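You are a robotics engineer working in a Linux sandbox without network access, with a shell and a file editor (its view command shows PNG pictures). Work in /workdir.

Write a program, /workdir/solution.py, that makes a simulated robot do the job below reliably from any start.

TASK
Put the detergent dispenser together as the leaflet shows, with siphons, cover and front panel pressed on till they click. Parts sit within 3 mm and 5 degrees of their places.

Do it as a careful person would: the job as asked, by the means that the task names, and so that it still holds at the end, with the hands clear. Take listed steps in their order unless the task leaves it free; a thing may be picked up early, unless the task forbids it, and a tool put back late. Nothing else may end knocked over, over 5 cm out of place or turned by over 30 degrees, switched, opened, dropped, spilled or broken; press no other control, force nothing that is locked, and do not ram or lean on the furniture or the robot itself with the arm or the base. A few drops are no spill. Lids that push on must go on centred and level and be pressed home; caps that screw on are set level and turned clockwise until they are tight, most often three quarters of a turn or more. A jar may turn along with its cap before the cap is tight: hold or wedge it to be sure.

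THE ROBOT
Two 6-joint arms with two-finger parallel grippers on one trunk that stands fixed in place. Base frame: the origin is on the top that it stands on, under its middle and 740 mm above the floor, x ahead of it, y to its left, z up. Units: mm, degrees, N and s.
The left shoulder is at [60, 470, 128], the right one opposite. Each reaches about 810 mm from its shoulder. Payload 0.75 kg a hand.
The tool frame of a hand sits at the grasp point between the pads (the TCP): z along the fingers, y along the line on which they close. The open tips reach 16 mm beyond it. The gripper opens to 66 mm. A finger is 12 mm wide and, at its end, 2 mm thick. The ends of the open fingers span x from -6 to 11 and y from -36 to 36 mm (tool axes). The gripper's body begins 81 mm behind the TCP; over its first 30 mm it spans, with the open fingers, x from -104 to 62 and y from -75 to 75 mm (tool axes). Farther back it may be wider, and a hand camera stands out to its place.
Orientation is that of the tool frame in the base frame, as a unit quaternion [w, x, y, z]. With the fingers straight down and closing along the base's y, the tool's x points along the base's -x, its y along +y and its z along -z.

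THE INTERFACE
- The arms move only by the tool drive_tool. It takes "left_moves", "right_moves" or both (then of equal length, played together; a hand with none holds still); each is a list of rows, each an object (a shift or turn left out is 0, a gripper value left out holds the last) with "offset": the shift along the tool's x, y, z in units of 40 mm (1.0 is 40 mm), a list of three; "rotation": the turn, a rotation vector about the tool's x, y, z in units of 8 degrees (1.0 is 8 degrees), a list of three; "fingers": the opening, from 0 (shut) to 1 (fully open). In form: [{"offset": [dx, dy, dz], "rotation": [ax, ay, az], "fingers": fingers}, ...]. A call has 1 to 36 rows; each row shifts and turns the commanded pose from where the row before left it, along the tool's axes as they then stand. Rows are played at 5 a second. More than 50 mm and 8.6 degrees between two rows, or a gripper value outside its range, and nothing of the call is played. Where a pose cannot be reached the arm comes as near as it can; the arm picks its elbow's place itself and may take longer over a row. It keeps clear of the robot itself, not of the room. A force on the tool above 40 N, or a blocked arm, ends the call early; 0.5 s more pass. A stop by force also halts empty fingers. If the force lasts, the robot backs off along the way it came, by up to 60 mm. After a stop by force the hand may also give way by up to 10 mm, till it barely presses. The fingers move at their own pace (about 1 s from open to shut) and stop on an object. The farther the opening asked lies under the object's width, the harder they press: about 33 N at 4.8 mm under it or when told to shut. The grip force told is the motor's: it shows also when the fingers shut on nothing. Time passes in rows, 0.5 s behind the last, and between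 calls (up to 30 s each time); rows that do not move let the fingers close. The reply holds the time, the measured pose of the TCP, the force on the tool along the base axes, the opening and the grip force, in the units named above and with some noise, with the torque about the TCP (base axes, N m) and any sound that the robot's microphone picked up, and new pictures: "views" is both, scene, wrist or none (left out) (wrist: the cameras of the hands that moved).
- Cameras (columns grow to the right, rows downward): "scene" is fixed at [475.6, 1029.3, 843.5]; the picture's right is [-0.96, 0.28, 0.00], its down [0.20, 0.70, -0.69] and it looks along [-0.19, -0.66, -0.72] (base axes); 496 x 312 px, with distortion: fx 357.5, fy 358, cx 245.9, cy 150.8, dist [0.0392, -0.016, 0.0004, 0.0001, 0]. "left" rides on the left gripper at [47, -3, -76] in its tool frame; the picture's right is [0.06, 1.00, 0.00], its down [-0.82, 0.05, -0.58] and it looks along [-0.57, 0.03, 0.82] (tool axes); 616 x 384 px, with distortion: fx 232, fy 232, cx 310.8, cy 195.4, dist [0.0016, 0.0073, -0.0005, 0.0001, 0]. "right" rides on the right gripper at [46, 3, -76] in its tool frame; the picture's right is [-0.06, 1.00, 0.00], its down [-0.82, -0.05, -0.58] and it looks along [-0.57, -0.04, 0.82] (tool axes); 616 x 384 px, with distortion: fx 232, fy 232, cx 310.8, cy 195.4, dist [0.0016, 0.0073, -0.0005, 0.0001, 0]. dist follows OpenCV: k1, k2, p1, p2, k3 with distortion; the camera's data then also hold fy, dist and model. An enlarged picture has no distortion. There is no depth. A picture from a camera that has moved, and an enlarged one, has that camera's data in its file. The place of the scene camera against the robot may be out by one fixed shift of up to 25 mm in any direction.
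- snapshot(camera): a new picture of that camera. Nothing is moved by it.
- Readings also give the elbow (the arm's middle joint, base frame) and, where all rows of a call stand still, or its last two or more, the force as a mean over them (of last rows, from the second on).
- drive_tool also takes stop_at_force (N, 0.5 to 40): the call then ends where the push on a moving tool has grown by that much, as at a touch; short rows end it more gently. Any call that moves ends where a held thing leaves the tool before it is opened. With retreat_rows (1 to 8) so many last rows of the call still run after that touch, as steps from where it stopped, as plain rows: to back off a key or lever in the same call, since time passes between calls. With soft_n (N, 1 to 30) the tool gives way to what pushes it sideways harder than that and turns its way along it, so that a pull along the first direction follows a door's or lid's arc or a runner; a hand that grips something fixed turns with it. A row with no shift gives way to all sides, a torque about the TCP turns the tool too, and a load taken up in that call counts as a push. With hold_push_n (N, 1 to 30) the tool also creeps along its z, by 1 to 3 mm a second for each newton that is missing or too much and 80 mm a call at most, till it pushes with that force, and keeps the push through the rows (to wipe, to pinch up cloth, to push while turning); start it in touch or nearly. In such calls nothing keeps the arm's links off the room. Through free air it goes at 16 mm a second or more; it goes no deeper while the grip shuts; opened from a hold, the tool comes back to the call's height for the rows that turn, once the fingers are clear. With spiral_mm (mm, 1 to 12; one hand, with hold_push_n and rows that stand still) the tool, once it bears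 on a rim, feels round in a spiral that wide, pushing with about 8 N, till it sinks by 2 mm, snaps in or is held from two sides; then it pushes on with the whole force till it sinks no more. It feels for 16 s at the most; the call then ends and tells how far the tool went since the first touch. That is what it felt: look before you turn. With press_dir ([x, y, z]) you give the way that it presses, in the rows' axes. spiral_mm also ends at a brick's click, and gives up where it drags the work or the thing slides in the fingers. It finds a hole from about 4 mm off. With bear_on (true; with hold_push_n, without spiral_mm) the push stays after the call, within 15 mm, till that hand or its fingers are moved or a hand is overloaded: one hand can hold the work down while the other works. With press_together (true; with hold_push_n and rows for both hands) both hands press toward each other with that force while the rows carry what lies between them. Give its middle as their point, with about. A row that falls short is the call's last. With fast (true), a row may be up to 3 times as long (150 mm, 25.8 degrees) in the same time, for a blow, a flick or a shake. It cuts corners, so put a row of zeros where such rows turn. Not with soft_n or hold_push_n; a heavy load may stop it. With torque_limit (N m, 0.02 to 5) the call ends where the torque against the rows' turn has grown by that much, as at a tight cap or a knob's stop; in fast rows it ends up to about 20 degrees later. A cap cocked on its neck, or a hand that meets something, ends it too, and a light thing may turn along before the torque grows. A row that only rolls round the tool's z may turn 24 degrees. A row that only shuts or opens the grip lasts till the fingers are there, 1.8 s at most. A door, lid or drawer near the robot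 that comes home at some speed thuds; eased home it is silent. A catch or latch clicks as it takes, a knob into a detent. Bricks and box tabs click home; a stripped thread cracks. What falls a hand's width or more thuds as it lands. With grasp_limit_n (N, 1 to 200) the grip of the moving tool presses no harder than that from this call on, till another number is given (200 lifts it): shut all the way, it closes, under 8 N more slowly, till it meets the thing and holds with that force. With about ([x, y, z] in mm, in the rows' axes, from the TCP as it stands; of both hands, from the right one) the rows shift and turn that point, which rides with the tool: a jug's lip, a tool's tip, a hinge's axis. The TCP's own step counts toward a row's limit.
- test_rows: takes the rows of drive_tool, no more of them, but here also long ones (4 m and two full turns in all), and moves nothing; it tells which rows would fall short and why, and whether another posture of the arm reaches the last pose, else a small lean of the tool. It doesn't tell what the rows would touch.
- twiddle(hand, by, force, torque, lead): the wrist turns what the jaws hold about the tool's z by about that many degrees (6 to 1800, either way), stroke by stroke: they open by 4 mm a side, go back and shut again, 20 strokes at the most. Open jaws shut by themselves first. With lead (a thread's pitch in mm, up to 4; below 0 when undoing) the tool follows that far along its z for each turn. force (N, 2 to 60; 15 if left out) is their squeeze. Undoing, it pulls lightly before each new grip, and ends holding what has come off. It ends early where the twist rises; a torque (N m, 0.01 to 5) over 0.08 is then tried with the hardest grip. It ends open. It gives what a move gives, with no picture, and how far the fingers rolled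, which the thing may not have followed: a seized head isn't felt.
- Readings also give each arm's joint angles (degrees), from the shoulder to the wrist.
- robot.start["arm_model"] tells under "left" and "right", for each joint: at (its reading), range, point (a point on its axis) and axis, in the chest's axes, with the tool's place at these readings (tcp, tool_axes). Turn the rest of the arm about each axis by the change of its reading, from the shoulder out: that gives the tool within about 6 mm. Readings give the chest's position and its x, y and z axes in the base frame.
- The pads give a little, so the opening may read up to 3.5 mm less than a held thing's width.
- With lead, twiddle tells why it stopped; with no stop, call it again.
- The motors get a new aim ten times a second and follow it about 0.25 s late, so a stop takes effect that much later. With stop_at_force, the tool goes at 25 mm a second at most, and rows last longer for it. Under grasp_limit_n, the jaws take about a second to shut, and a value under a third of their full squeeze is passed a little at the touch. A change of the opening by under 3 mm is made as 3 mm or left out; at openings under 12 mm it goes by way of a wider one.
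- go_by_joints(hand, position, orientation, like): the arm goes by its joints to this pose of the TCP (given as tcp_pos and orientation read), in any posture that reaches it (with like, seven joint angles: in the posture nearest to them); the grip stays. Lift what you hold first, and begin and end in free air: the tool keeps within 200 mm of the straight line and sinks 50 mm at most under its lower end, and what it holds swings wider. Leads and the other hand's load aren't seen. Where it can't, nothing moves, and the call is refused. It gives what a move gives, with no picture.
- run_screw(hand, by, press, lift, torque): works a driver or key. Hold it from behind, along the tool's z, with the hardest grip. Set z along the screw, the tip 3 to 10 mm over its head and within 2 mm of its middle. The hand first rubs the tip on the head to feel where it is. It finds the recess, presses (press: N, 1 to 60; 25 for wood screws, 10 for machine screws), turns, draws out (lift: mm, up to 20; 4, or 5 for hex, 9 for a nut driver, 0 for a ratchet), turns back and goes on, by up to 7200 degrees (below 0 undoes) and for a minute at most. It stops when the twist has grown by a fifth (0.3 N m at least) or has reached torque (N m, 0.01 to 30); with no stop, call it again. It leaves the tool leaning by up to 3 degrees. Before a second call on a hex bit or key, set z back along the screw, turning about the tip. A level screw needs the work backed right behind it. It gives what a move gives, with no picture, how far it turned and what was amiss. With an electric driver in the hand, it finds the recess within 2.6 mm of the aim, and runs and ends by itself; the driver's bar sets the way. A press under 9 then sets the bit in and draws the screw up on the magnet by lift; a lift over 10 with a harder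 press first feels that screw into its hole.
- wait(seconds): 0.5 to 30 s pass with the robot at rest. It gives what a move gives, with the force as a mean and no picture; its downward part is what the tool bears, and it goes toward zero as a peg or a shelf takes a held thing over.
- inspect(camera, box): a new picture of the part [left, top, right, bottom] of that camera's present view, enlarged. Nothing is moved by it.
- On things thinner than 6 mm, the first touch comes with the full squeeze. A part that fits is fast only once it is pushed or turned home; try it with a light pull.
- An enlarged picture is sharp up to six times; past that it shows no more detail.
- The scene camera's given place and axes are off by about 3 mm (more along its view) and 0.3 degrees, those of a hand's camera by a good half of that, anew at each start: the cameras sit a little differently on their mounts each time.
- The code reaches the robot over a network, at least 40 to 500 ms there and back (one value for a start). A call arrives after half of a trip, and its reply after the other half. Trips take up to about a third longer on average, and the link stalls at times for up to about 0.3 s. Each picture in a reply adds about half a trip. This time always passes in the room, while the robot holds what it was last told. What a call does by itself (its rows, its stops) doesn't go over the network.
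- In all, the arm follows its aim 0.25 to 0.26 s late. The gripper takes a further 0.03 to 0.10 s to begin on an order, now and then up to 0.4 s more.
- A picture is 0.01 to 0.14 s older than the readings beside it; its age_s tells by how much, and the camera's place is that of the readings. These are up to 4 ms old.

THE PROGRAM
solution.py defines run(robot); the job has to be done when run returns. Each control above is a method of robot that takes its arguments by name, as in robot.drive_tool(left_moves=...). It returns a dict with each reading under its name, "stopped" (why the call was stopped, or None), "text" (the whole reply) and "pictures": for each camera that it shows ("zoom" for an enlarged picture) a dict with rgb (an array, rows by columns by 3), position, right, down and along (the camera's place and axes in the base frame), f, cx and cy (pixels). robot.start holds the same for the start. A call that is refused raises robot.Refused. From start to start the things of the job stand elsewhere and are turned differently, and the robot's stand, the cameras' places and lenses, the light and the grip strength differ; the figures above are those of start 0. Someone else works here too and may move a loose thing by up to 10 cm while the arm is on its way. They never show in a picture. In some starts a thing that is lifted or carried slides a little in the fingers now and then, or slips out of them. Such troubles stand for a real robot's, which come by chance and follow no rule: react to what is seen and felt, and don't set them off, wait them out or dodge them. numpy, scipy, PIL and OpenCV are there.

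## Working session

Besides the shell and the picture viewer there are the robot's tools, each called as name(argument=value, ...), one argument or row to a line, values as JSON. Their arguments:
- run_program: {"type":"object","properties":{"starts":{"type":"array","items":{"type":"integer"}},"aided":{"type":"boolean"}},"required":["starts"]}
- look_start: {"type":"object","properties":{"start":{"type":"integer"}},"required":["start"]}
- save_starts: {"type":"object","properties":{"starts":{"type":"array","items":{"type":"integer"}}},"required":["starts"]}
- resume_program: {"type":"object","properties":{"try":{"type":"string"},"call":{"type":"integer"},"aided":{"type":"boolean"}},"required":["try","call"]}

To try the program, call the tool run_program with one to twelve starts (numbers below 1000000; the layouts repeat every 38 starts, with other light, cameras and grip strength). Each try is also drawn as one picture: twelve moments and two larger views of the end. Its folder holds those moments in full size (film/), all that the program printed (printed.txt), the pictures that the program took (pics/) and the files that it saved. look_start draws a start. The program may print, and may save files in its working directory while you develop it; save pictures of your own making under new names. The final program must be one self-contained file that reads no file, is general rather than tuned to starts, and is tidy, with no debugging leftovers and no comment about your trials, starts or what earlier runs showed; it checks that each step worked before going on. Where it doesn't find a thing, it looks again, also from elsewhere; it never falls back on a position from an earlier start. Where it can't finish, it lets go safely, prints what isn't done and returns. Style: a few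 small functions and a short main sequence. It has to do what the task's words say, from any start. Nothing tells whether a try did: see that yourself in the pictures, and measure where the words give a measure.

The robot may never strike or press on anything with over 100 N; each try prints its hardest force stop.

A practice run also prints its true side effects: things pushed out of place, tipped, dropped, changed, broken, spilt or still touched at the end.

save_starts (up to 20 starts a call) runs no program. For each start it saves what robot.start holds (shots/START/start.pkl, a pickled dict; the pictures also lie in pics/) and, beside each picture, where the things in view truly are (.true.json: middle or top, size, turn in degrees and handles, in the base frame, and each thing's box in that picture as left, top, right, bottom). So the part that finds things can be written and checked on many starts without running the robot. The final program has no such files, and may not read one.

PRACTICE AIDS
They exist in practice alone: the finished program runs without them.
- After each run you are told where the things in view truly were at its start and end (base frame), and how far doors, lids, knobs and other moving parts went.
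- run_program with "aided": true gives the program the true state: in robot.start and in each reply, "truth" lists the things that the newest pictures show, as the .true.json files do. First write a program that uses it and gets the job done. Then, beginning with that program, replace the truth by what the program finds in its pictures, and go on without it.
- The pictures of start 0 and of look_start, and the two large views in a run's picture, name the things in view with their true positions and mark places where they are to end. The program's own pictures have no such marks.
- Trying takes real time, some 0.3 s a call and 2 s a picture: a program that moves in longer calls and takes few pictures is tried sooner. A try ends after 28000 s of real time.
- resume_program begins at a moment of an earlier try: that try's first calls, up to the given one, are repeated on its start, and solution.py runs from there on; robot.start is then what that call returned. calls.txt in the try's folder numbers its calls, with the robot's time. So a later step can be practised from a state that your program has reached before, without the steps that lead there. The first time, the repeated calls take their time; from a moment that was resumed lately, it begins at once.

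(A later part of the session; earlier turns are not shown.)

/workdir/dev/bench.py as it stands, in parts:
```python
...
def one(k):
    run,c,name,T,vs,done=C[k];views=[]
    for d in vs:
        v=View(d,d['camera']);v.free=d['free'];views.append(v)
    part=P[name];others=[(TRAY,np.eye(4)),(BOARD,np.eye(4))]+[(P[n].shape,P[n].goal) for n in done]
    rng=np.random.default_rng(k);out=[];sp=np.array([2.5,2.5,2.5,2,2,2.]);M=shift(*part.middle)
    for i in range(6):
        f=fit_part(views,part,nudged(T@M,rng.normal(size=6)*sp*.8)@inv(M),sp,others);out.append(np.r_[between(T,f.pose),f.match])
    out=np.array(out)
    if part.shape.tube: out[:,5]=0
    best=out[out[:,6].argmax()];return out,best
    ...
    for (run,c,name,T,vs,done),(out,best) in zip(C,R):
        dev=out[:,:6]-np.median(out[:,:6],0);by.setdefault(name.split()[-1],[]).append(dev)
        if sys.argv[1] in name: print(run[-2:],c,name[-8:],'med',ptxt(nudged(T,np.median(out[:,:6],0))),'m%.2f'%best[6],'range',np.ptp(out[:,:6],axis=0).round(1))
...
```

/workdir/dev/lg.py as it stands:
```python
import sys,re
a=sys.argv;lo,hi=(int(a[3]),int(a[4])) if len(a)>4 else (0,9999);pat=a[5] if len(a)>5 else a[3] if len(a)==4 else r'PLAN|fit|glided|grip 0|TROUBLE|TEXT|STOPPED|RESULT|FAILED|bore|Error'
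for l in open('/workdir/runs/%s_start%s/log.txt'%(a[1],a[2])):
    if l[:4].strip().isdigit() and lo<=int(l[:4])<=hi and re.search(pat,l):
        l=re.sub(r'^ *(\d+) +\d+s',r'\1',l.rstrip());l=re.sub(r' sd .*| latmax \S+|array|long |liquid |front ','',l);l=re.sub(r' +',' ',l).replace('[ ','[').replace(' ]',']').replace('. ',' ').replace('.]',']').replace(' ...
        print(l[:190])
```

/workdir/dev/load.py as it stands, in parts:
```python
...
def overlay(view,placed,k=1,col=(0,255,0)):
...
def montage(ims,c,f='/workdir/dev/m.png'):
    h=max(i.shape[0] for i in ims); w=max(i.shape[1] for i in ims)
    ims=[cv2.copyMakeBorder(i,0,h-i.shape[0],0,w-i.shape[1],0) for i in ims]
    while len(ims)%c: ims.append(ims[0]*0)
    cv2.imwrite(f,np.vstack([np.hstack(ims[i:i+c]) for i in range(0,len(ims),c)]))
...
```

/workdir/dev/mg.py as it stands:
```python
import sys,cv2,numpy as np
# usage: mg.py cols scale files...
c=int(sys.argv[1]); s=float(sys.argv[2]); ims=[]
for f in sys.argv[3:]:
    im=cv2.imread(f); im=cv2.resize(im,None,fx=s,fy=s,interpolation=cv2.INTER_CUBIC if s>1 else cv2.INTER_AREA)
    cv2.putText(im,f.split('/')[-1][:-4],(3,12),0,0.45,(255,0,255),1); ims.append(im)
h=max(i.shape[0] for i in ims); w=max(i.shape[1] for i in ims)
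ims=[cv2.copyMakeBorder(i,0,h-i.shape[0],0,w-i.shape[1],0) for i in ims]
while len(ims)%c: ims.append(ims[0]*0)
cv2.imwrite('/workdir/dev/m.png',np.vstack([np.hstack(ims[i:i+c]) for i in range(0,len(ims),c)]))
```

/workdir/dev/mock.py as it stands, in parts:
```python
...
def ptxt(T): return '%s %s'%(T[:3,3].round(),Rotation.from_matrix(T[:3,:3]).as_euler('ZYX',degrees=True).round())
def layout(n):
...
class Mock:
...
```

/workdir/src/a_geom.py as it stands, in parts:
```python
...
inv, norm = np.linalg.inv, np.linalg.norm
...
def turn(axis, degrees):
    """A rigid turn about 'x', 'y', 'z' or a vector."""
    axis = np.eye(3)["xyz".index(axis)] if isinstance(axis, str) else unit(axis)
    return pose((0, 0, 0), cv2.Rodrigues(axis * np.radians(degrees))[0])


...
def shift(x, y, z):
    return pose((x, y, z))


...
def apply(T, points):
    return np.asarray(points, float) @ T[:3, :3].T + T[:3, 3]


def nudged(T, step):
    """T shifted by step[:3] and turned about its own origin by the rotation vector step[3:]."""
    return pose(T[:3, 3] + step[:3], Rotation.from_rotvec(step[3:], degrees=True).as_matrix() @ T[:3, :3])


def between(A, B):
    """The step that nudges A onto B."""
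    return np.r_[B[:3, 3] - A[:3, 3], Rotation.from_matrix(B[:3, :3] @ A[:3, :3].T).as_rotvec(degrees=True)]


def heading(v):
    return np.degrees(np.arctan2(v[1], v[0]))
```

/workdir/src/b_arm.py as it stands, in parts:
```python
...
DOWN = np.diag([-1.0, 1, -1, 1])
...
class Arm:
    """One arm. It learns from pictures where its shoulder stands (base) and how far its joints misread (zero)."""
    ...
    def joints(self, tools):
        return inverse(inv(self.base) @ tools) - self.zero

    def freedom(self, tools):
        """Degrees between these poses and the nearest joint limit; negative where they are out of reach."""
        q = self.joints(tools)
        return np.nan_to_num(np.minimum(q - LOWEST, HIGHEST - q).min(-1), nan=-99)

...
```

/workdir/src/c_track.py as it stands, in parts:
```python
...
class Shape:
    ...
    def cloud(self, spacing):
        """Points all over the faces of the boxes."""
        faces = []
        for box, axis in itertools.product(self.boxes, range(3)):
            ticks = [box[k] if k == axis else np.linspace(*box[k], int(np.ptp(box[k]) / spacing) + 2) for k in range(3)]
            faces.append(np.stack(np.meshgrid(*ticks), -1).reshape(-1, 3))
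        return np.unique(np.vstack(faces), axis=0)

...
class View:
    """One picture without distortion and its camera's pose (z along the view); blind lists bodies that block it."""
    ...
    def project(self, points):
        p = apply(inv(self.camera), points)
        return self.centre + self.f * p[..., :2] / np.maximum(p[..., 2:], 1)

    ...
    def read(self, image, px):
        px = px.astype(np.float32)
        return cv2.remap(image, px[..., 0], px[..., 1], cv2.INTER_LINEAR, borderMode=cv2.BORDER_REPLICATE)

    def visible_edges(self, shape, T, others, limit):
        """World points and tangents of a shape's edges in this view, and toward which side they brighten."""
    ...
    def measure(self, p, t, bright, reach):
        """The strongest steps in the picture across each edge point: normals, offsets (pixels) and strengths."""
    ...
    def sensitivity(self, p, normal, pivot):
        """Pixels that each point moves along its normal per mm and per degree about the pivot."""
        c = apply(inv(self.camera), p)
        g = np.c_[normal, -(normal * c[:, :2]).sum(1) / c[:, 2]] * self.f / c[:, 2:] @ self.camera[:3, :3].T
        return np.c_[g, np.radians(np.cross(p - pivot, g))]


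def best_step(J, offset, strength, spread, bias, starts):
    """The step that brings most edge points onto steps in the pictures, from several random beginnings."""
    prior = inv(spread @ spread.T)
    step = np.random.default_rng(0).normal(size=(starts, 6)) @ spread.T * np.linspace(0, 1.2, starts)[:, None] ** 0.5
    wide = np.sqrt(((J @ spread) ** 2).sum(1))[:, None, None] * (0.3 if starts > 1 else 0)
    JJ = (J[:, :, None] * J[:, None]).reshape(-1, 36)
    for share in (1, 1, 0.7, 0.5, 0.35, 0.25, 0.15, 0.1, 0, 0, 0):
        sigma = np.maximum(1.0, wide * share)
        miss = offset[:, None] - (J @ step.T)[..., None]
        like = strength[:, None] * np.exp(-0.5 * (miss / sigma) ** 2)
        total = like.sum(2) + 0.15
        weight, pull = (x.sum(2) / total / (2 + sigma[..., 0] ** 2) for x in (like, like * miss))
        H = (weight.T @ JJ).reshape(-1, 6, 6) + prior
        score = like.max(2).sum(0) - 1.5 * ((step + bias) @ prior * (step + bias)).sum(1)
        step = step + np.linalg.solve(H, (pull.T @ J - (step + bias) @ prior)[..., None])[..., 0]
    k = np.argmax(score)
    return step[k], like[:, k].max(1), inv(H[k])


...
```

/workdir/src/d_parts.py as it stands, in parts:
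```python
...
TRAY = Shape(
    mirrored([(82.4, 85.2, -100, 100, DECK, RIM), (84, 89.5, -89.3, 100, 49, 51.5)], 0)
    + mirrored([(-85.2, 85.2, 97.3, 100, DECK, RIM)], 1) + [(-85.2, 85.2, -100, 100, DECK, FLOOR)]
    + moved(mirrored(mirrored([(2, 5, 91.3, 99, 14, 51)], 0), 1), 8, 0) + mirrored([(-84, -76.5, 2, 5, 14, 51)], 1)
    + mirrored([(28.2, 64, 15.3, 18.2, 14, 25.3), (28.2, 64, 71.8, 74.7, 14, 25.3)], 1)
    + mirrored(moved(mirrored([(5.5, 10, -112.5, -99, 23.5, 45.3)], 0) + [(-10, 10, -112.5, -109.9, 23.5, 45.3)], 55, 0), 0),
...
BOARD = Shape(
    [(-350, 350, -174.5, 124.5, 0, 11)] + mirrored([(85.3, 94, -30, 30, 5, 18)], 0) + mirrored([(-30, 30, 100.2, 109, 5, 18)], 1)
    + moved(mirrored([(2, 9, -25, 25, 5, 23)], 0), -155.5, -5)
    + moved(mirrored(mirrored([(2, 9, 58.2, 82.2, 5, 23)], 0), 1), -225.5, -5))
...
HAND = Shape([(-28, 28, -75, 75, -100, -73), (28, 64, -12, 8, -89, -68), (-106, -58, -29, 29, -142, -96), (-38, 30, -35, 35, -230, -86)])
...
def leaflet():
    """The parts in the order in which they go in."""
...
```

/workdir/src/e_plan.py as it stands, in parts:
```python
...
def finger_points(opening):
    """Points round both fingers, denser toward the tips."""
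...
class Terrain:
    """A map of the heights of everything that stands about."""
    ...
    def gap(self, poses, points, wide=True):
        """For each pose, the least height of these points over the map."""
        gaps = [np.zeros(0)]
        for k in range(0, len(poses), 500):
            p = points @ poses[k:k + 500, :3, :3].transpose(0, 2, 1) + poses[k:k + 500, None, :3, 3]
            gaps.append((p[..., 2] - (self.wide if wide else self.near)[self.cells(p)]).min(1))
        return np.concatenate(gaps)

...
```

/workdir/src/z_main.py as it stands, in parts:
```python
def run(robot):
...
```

```bash
cd /workdir; python3 - <<'E'
s=open('src/c_track.py').read()
i=s.index('def best_step')
s=s[:i]+'''GAMMA,TOP,KEEP,PRI=0.7,8,5,1.5
def best_steps(J, offset, strength, spread, bias, starts):
    """Steps that bring many edge points onto steps in the pictures, from several random beginnings, the best first.

    The few points that alone tell some way of moving count for more than the many along a long edge."""
    prior = inv(spread @ spread.T)
    lever = np.einsum("ni,ij,nj->n", J, inv(J.T @ J + prior), J) ** GAMMA
    vote = np.minimum(lever / lever.mean(), TOP)
    step = np.random.default_rng(0).normal(size=(starts, 6)) @ spread.T * np.linspace(0, 1.2, starts)[:, None] ** 0.5
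    wide = np.sqrt(((J @ spread) ** 2).sum(1))[:, None, None] * (0.3 if starts > 1 else 0)
    JJ = (J[:, :, None] * J[:, None]).reshape(-1, 36)
    for share in (1, 1, 0.7, 0.5, 0.35, 0.25, 0.15, 0.1, 0, 0, 0):
        sigma = np.maximum(1.0, wide * share)
        miss = offset[:, None] - (J @ step.T)[..., None]
        like = strength[:, None] * np.exp(-0.5 * (miss / sigma) ** 2)
        total = like.sum(2) + 0.15
        weight, pull = (x.sum(2) / total * vote[:, None] / (2 + sigma[..., 0] ** 2) for x in (like, like * miss))
        H = (weight.T @ JJ).reshape(-1, 6, 6) + prior
        match = vote @ like.max(2) / vote.sum()
        score = match - PRI * ((step + bias) @ prior * (step + bias)).sum(1) / len(J)
        step = step + np.linalg.solve(H, (pull.T @ J - (step + bias) @ prior)[..., None])[..., 0]
    chosen = []
    for k in np.argsort(-score):
        if len(chosen) < KEEP and all(np.abs(J @ (step[k] - step[j])).max() > 2.5 for j in chosen):
            chosen.append(k)
    return [(step[k], score[k], match[k], inv(H[k])) for k in chosen]


class Fit:
    """Moves a group of shapes, as one body, onto the edges in the views.

    spread is how far the body may be off (6 numbers or a 6 x 6 factor). The result is its pose, the share of
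    its visible edges that were found (match), how many points were seen, and the remaining doubt."""

    def __init__(self, views, group, guess, spread, others=(), starts=40):
        spread = np.diag(spread) if np.ndim(spread) == 1 else spread
        found = [(0.0, 0.0, 0, guess, spread @ spread.T)]
        for search, limit, keep in ((1, 350, KEEP), (0.3, 350, 3), (0, 700, 2), (0, 700, 1)):
            better = []
            for *_, T, _ in found:
                J, offset, strength = self.collect(views, group, T, others, spread * search, limit)
                if len(J) >= 12:
                    steps = best_steps(J, offset, strength, spread, between(guess, T), int(1 + starts * search ** 2 * 1.5))
                    better += [(score, match, len(J), nudged(T, step), covariance) for step, score, match, covariance in steps[:keep if search == 1 else 1]]
            found = sorted(better, key=lambda f: -f[0])[:keep] or found
        _, self.match, self.seen, self.pose, self.covariance = found[0]
        self.doubt = np.sqrt(np.diag(self.covariance))

    @staticmethod
    def collect(views, group, body, others, spread, limit):
        placed = [(shape, body @ T) for shape, T in group]
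        rows = [(np.zeros((0, 6)), np.zeros((0, 7)), np.zeros((0, 7)))]
        for view, (k, (shape, T)) in itertools.product(views, enumerate(placed)):
            p, t, bright = view.visible_edges(shape, T, placed[:k] + placed[k + 1:] + list(others), limit)
            if len(p):
                sway = max(norm(view.sensitivity(p, np.tile(n, (len(p), 1)), body[:3, 3]) @ spread, axis=1).mean()
                           for n in np.eye(2))
                normal, *found = view.measure(p, t, bright, int(min(3 + 2.5 * sway, 120)))
                rows.append((view.sensitivity(p, normal, body[:3, 3]),
                             *(np.pad(x, ((0, 0), (0, 7 - x.shape[1]))) for x in found)))
        return (np.vstack(x) for x in zip(*rows))
'''
open('src/c_track.py','w').write(s)
E
for g in 0.01 0.5 1; do echo GAMMA $g; python3 dev/bench.py xx GAMMA=$g; done;  python3 dev/bench.py divider
```

```text
GAMMA 0.01
divider  rms [0.59 0.94 1.3  0.64 0.64 0.87] bad 0.21
baffle   rms [1.97 1.   1.64 0.64 0.99 0.28] bad 0.29
insert   rms [0.52 0.07 0.1  0.12 0.17 0.09] bad 0.03
siphon   rms [0.27 0.63 0.22 0.18 0.41 0.  ] bad 0.01
cover    rms [0.   0.01 0.   0.   0.   0.  ] bad 0.00
panel    rms [0.15 0.31 0.02 0.23 0.02 0.01] bad 0.03
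22s
GAMMA 0.5
divider  rms [0.79 1.21 1.17 0.61 0.48 0.73] bad 0.15
baffle   rms [1.44 0.98 1.59 1.09 1.   0.35] bad 0.31
insert   rms [0.51 0.07 0.09 0.13 0.13 0.05] bad 0.03
siphon   rms [0.31 0.64 0.2  0.09 0.25 0.  ] bad 0.01
cover    rms [0.   0.09 0.01 0.02 0.01 0.  ] bad 0.00
panel    rms [0.02 0.3  0.02 0.23 0.03 0.  ] bad 0.03
21s
GAMMA 1
divider  rms [1.   0.94 1.21 0.75 0.56 0.86] bad 0.15
baffle   rms [1.08 0.95 1.53 0.94 1.09 0.51] bad 0.40
insert   rms [0.51 0.1  0.17 0.25 0.21 0.14] bad 0.03
siphon   rms [0.31 0.73 0.7  0.51 0.26 0.  ] bad 0.04
cover    rms [0. 0. 0. 0. 0. 0.] bad 0.00
panel    rms [0.17 0.31 0.13 0.24 0.15 0.01] bad 0.06
21s
20 74  divider med [ 7.3 -1.1 68.4] [-90.   -1.4   0.7] m0.66 range [0.  0.  0.  0.  0.1 0. ]
20 80  divider med [ 7.5  0.3 69.3] [-89.9  -0.1  -0.6] m0.63 range [5.4 3.3 2.9 0.5 1.1 1. ]
20 107  divider med [ 7.   0.7 15.6] [-90.7   0.5  -2.5] m0.78 range [0.7 0.7 0.3 0.9 1.2 2.2]
31 47  divider med [ 5.4  3.8 68.9] [89.8 -3.8  1. ] m0.58 range [0. 0. 0. 0. 0. 0.]
31 54  divider med [ 7.6  0.4 70.6] [90.1 -0.1 -0.1] m0.58 range [0. 0. 0. 0. 0. 0.]
31 77  divider med [ 8.4  0.3 15. ] [89.9 -0.1  0. ] m0.75 range [0.2 0.  0.  0.  0.2 0. ]
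34 73  divider med [ 4.5  1.2 70.5] [-89.6  -2.   -1. ] m0.54 range [0. 0. 0. 0. 0. 0.]
34 82  divider med [ 7.5 -2.8 68.6] [-90.    0.9   0.3] m0.52 range [0.2 4.2 1.8 2.9 0.4 0.9]
39 53  divider med [11.6 -0.4 69.5] [-90.1   0.2  12.6] m0.66 range [0.1 0.  0.  0.  0.5 0. ]
39 57  divider med [ 6.5  0.1 70.6] [-89.8  -0.2   0.8] m0.69 range [0.1 0.  0.  0.  0.4 0. ]
39 73  divider med [10.7  0.5 23.9] [-89.2  -1.9  -0.5] m0.45 range [ 9.9  5.4 10.7  6.1  4.5  5.7]
divider  rms [1.18 0.97 1.3  0.73 0.6  0.71] bad 0.14
baffle   rms [1.52 1.04 1.59 1.28 1.16 0.45] bad 0.40
insert   rms [0.57 0.06 0.13 0.09 0.27 0.04] bad 0.04
siphon   rms [0.27 0.63 0.2  0.13 0.35 0.  ] bad 0.01
cover    rms [0.   0.12 0.01 0.02 0.01 0.  ] bad 0.02
panel    rms [0.01 0.3  0.02 0.23 0.03 0.  ] bad 0.03
21s
```

```bash
cd /workdir; python3 dev/bench.py baffle | head -12; cat > dev/bshow.py <<'E'
exec(open('/workdir/dev/load.py').read())
C=pickle.load(open('/workdir/dev/bench.pkl','rb'));P={p.name:p for p in leaflet()};ims=[]
for a in sys.argv[1:]:
    s,c=a.split(':');run,c,name,T,vs,done=[k for k in C if k[0].endswith(s) and k[1]==int(c)][0]
    part=P[name];others=[(TRAY,np.eye(4)),(BOARD,np.eye(4))]+[(P[n].shape,P[n].goal) for n in done]
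    for d in vs:
        v=View(d,d['camera']);v.free=d['free'];px=v.project(apply(T,part.shape.corners));lo=np.clip(px.min(0)-25,0,None).astype(int);hi=(px.max(0)+25).astype(int)
        k=3;im=overlay(v,[(part.shape,T)],k)[lo[1]*k:hi[1]*k,lo[0]*k:hi[0]*k];z=min(700/im.shape[1],440/im.shape[0]);ims.append(cv2.resize(im,None,fx=z,fy=z,interpolation=cv2.INTER_AREA))
montage(ims,2)
E
```

```text
20 121 d baffle med [-35.9   2.4  72.5] [179.9  -0.5   0.9] m0.54 range [4.8 0.2 1.1 4.4 2.  0.1]
20 126 d baffle med [-36.9   0.1  69.2] [179.9   0.4   0.2] m0.53 range [0.2 0.2 1.2 0.1 2.  0.4]
20 152 d baffle med [-37.3   0.8  15.2] [-179.6    0.1   -0.1] m0.55 range [0.5 0.8 0.1 1.  0.5 0.1]
31 92 d baffle med [-37.    3.2  77.5] [179.9   0.1   1.7] m0.47 range [2.3 1.8 2.3 6.9 1.2 0.4]
31 97 d baffle med [-37.8   0.2  69.8] [-180.    -1.3    0.2] m0.44 range [4.4 2.2 1.3 0.4 3.8 1.8]
31 118 d baffle med [-37.7   0.8  15.3] [-179.8   -0.1   -0.7] m0.57 range [0.5 1.  0.1 1.3 0.5 0.2]
39 90 d baffle med [-36.4   2.3  74.8] [-179.5    0.8    1.2] m0.55 range [7.9 4.2 7.  1.4 4.8 2.5]
39 95 d baffle med [-36.2  -0.6  67.8] [-179.7    1.7    0.3] m0.48 range [5.4 3.8 7.3 4.6 5.3 1.5]
divider  rms [1.18 0.97 1.3  0.73 0.6  0.71] bad 0.14
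baffle   rms [1.52 1.04 1.59 1.28 1.16 0.45] bad 0.40
insert   rms [0.57 0.06 0.13 0.09 0.27 0.04] bad 0.04
siphon   rms [0.27 0.63 0.2  0.13 0.35 0.  ] bad 0.01
```

```bash
cd /workdir; python3 dev/bshow.py 20:126 31:97 39:90
```

```text
(no output)
```

View /workdir/dev/m.png

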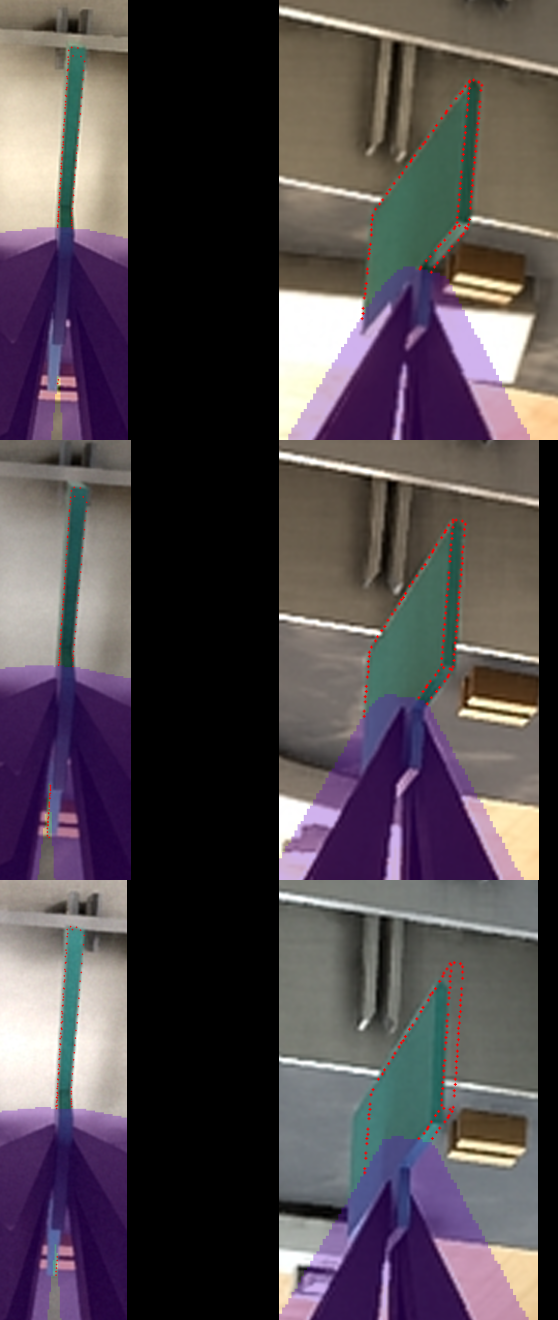

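```bash
cd /workdir; python3 - <<'E'
import glob,json,numpy as np
exec(open('dev/mock.py').read().split('class Mock')[0])
for n in list(range(0,38,3)):
    s=pickle.load(open('shots/%d/start.pkl'%n,'rb'));W,_=layout(n);p=s['pictures']['scene']
    print(n,apply(W,p['position']).round(),round(p['f']),p['rgb'].shape,'Rsh',apply(W,(60,-470,128)).round(),'Lsh',apply(W,(60,470,128)).round())
k=0
for f in sorted(glob.glob('runs/*/pics/*.json')):
    if 'zoom' in f:
        d=json.load(open(f))
        if d.get('position',[0,0,0])[2]>700: print(f,d.get('f'));k+=1
        if k>12:break
E
```

```text
0 [-654. -491.  844.] 358 (312, 496, 3) Rsh [700. 275. 128.] Lsh [  35. -390.  128.]
3 [ 486. -321. 1046.] 420 (312, 496, 3) Rsh [700. 275. 128.] Lsh [  35. -390.  128.]
6 [-678. -396.  684.] 414 (312, 496, 3) Rsh [700. 275. 128.] Lsh [  35. -390.  128.]
9 [ 912. -660.  981.] 425 (312, 496, 3) Rsh [700. 275. 128.] Lsh [  35. -390.  128.]
12 [-746. -633. 1088.] 425 (312, 496, 3) Rsh [700. 275. 128.] Lsh [  35. -390.  128.]
15 [-1219.  -865.  1153.] 425 (312, 496, 3) Rsh [700. 324. 128.] Lsh [  35. -340.  128.]
18 [ 741. -524.  690.] 392 (312, 496, 3) Rsh [700. 275. 128.] Lsh [  35. -390.  128.]
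21 [-725. -270.  713.] 425 (312, 496, 3) Rsh [700. 275. 128.] Lsh [  35. -390.  128.]
24 [-759. -328.  711.] 378 (312, 496, 3) Rsh [700. 275. 128.] Lsh [  35. -390.  128.]
27 [-908. -499. 1044.] 425 (312, 496, 3) Rsh [700. 275. 128.] Lsh [  35. -390.  128.]
30 [-718. -472.  734.] 366 (312, 496, 3) Rsh [700. 275. 128.] Lsh [  35. -390.  128.]
33 [-1106.  -895.  1185.] 425 (312, 496, 3) Rsh [700. 275. 128.] Lsh [  35. -390.  128.]
36 [ 984. -624. 1546.] 425 (312, 496, 3) Rsh [700. 275. 128.] Lsh [  35. -390.  128.]
```

```bash
cd /workdir; python3 - <<'E'
s=open('dev/bench.py').read()
s=s.replace("out=np.array(out)","out=np.array(out);out[:,6]=out[:,6]")
s=s.replace("dev=out[:,:6]-np.median(out[:,:6],0);","dev=out[:,:6]-best[:6];\n        if (run[-2:],c) in(('39',73),('39',90),('39',95)): continue\n        ")
s=s.replace("Pool(4)","Pool(2)")
open('dev/bench.py','w').write(s)
s=open('src/c_track.py').read()
s=s.replace("int(1 + starts * search ** 2 * 1.5)","int(1 + starts * search ** 2 * MORE)").replace("GAMMA,TOP,KEEP,PRI=0.7,8,5,1.5","GAMMA,TOP,KEEP,PRI,MORE,WIDE=0.5,8,5,1.5,1.5,.3").replace("(0.3 if starts > 1 else 0)","(WIDE if starts > 1 else 0)")
open('src/c_track.py','w').write(s)
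E
for g in "MORE=1.5" "MORE=5" "MORE=5;WIDE=.15" "MORE=5;KEEP=10" ; do echo $g; python3 dev/bench.py xx "$g" | tr '\n' ' ' | sed 's/rms \[[^]]*\]//g; s/  */ /g'; echo; done
```

```text
MORE=1.5
divider bad 0.08 baffle bad 0.14 insert bad 0.03 siphon bad 0.01 cover bad 0.00 panel bad 0.03 22s 
MORE=5
divider bad 0.02 baffle bad 0.28 insert bad 0.00 siphon bad 0.04 cover bad 0.00 panel bad 0.03 44s 
MORE=5;WIDE=.15
divider bad 0.12 baffle bad 0.19 insert bad 0.14 siphon bad 0.04 cover bad 0.00 panel bad 0.03 45s 
MORE=5;KEEP=10
divider bad 0.02 baffle bad 0.14 insert bad 0.00 siphon bad 0.01 cover bad 0.00 panel bad 0.03 60s 
```

```bash
cd /workdir; cat > dev/t22.py <<'E'
exec(open('/workdir/dev/mock.py').read().split("if __name__")[0])
_r=Terrain.route
def route(s,arm,target,load):
    try: return _r(s,arm,target,load)
    except Trouble:
        pts=np.vstack([HAND.cloud(16), finger_points(round(arm.width))[::3], load])
        print('FAIL from',sys._getframe(2).f_code.co_name,ptxt(arm.tool),arm.q.round(),'to',ptxt(target),arm.joints(target).round())
        for T in(arm.tool,target): print([(round(float(arm.freedom(shift(0,0,h)@T))),round(s.gap((shift(0,0,h)@T)[None],pts)[0])) for h in(0,25,50,80,120,170)])
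        raise SystemExit
Terrain.route=route
for n in map(int,sys.argv[1:]):
    RB[0]=Mock(n);LOGS.clear()
    try: run(RB[0])
    except SystemExit: print(LOGS)
E
python3 dev/t22.py 0 4 26
```

```text
FAIL from pick [ 259. -147.  124.] [  75.  -19. -142.] [-109.    9.  110.   37.   85.  113.] to [ 206. -141.   70.] [-13.  36. 180.] [ -97.   12.  115.   28.   80. -140.]
[(39, 76), (35, 101), (32, 126), (27, 156), (21, 196), (14, 246)]
[(33, 43), (35, 68), (36, 93), (31, 123), (25, 163), (17, 213)]
['ld21*', 'lb0*', 'bi1*', 'si0*', 'bs60*', 'ss9']
FAIL from visit [  30. -118.  115.] [-180.   24. -180.] [-27.  -8. 125. -24.  72. 117.] to [ 253. -143.  105.] [  72.  -16. -129.] [-110.   17.  108.   41.   91.  113.]
[(49, 46), (47, 71), (42, 96), (37, 126), (30, 166), (21, 216)]
[(33, 44), (30, 69), (27, 94), (23, 124), (17, 164), (11, 214)]
['ld21*', 'lb0*', 'bi1*', 'si1*', 'bs101*']
FAIL from visit [111. -29. 121.] [-179.   20. -146.] [-47.  26.  82. -19. 106.  93.] to [ 255. -231.   91.] [  73.  -37. -139.] [-129.    8.  125.   43.   84.   79.]
[(18, 54), (15, 79), (11, 104), (6, 134), (-1, 174), (-11, 224)]
[(40, 60), (36, 85), (32, 110), (28, 140), (22, 180), (15, 230)]
['ld21*', 'lb0*', 'bi1*', 'si1*', 'bs60*']
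```

```bash
cd /workdir; python3 dev/lg.py 020 31 459 545 'PLAN|fit|grip 0|TROUBLE|TEXT|STOPPED|RESULT|FOUND' | cut -c1-200; python3 - <<'E'
import pickle,numpy as np
np.set_printoptions(precision=1,suppress=True,linewidth=200)
REC,V=pickle.load(open('/workdir/runs/020_start31/rec.pkl','rb'))
for m in REC:
    if m[0]=='move' and 466<=m[1]<=474: print(m[1],m[6][:3,3],m[5],m[7])
E
sed -n 469,473p runs/020_start31/calls.txt; grep -h "STOPPED" runs/*/log.txt | cut -c11-100 | sed 's/row [0-9]*//' | sort | uniq -c | sort -rn | head
```

```text
459 fit softener siphon m0.57 n133 [46.7 -46.3 19.7] [-149.8 0.1 0.9] step [0.5 -1.7 0.1 -1.1 -0.4 -0]
459 fit softener siphon m0.57 n133 [46.7 -46.3 19.7] [-150 0.1 0.9] step [0.5 -0.1 0.3 -0.7 -0.5 -0]
459 RESULT softener siphon True [0.46 -0.14 0.32 -0.71 -0.55 0] True (([46.7, -43.4, 37]), 139.0, 0, [19.0, 54.0])
459 PLAN cover grip 1 [295.5 -5.7 39.8] [180 0.2 179.7] to [46 0 58.3] [0 0 0] True q [-80 29 86 3 64 56] [-48 12 103 4 64 -92]
463 fit cover m0.75 n692 [295.8 -6.1 12.4] [-179.8 0 -0.4] step [0.2 -0.5 -0.5 0.1 0.3 0.2]
470 grip 0 -> 10.9
471 STOPPED stopped in row 10 (left hand): the held thing left the tool; the commanded pose is now the measured one
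471 TROUBLE the part slipped out of the fingers
494 FOUND cover [290.2 -1.1 13.1] [5.2 -0.3 0.1] mid [290.2 -1.1 25.6] truth (([289.2, -0.3, 24]), -130.0, 0, [11.0, 36.0])
494 FOUND panel [-391.3 19.8 22.3] [64.5 -3.3 83.5] mid [-358.9 4.2 25] truth (([-357.8, 4.7, 24]), -70.0, 83, [0.0, 49.0])
494 PLAN cover grip 1 [290.1 -1.2 40.1] [5.2 -0.3 -179.9] to [46 0 58.3] [0 0 0] True q [-79 28 87 3 63 -128] [-48 12 104 3 63 -91]
498 fit cover m0.76 n689 [290 -0.9 12.3] [5.3 -0.3 0.2] step [-0.3 0.2 -0.9 0 -0.1 0.1]
509 grip 0 -> 10.9
512 fit cover m0.63 n1299 [49.5 -4.8 76.3] [-0.2 -0.3 0.3] step [-0.1 -1.6 0.5 1.1 0 -0]
519 fit cover m0.64 n1302 [46.9 -0.5 71.7] [-0.3 -0.2 -0.1] step [0 0 0.3 0.1 -0.1 -0]
466 [295.   -5.7  60.2] [5.8 6.9 0.1] 25.9
467 [295.5  -6.   52.3] [0.5 1.8 3.5] 25.9
468 [294.8  -6.5  42.8] [-1.6 -2.4  2.4] 25.9
469 [295.8  -5.2  40. ] [0.7 1.2 3.7] 25.9
473 [279.3   1.2 136.2] [ 0.4 -0.3 -5.4] 14.0
469 776.0 s drive_tool
470 777.4 s drive_tool
471 780.5 s drive_tool
472 782.0 s drive_tool
473 784.4 s drive_tool
      2 STOPPED stopped in  (left hand): the held thing left the tool; the commanded pose is
      1 STOPPED stopped in  (left hand): the held thing left the tool; the commanded pose is 
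      1  STOPPED stopped in  (left hand): the force on the tool passed its limit at 44 N (the
```

```bash
cd /workdir; cat > dev/t23.py <<'E'
exec(open('/workdir/dev/mock.py').read().split("if __name__")[0])
for n in (0,15):
  rb=Mock(n);arm=Arm(rb,'right');arm.base=rb.W@arm.base;print(apply(rb.W,rb.start['right_tcp_pos']))
  for x,y,z,t in ((500,120,330,42),(390,290,400,42),(390,290,400,35),(420,260,380,38),(370,300,380,40),(340,300,400,35)):
    tool = shift(x, y, z) @ turn("z", heading((-x, -y))) @ turn("y", -t) @ DOWN @ shift(*-arm.mount[:3, 3])
    cam=tool@arm.mount;v=View(arm.lens,cam);px=v.project(TRAY.corners)
    print((x,y,z,t),'q',arm.joints(tool).round(),'free %.0f'%arm.freedom(tool),'tip',apply(tool,(0,0,16)).round(),'px',px.min(0).round(),px.max(0).round(),'tippx',v.project(apply(tool,[(0,33,16),(0,-33,16)])).round().tolist())
E
python3 dev/t23.py; python3 dev/mg.py 1 0.8 runs/020_start20/film.png; python3 -c "
import cv2;im=cv2.imread('/workdir/runs/020_start20/film.png');print(im.shape)"; ls runs/020_start20/film
```

```text
[463.5 511.6 202.1]
(500, 120, 330, 42) q [ 87. -28. 112. -22.  60.  34.] free 52 tip [405. 100. 293.] px [273.  89.] [371. 151.] tippx [[387.0, 159.0], [239.0, 167.0]]
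(390, 290, 400, 42) q [ 36. -13.  86.  30.  77. -45.] free 47 tip [310. 234. 363.] px [260.  37.] [371. 129.] tippx [[387.0, 159.0], [239.0, 167.0]]
(390, 290, 400, 35) q [ 38. -11.  82.  24.  82. -42.] free 42 tip [315. 237. 351.] px [264.  76.] [370. 158.] tippx [[387.0, 159.0], [239.0, 167.0]]
(420, 260, 380, 38) q [ 43. -19.  95.  21.  73. -34.] free 51 tip [338. 212. 336.] px [265.  73.] [371. 153.] tippx [[387.0, 159.0], [239.0, 167.0]]
(370, 300, 380, 40) q [ 35.  -9.  85.  30.  77. -49.] free 47 tip [294. 241. 340.] px [259.  52.] [372. 142.] tippx [[387.0, 159.0], [239.0, 167.0]]
(340, 300, 400, 35) q [ 37.  -0.  71.  26.  85. -46.] free 39 tip [269. 241. 351.] px [259.  60.] [372. 153.] tippx [[387.0, 159.0], [239.0, 167.0]]
[463.3 561.3 202.6]
(500, 120, 330, 42) q [ 96. -21. 107. -27.  62.  43.] free 54 tip [405. 101. 293.] px [272.  89.] [370. 151.] tippx [[385.0, 160.0], [236.0, 168.0]]
(390, 290, 400, 42) q [ 46. -14.  86.  24.  73. -36.] free 51 tip [310. 235. 363.] px [259.  37.] [370. 129.] tippx [[385.0, 160.0], [236.0, 168.0]]
(390, 290, 400, 35) q [ 48. -11.  83.  19.  79. -33.] free 45 tip [314. 238. 352.] px [263.  76.] [370. 159.] tippx [[385.0, 160.0], [236.0, 168.0]]
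(420, 260, 380, 38) q [ 54. -18.  94.  14.  69. -23.] free 55 tip [338. 213. 337.] px [264.  73.] [371. 153.] tippx [[385.0, 160.0], [236.0, 168.0]]
(370, 300, 380, 40) q [ 44. -10.  86.  26.  73. -41.] free 51 tip [294. 242. 340.] px [259.  52.] [372. 142.] tippx [[385.0, 160.0], [236.0, 168.0]]
(340, 300, 400, 35) q [ 45.  -1.  71.  22.  82. -39.] free 42 tip [269. 242. 352.] px [258.  60.] [372. 154.] tippx [[385.0, 160.0], [236.0, 168.0]]
(1000, 1280, 3)
00_0s.png
01_48s.png
02_93s.png
03_120s.png
04_156s.png
05_203s.png
06_271s.png
07_338s.png
08_426s.png
09_532s.png
10_693s.png
11_813s.png
```

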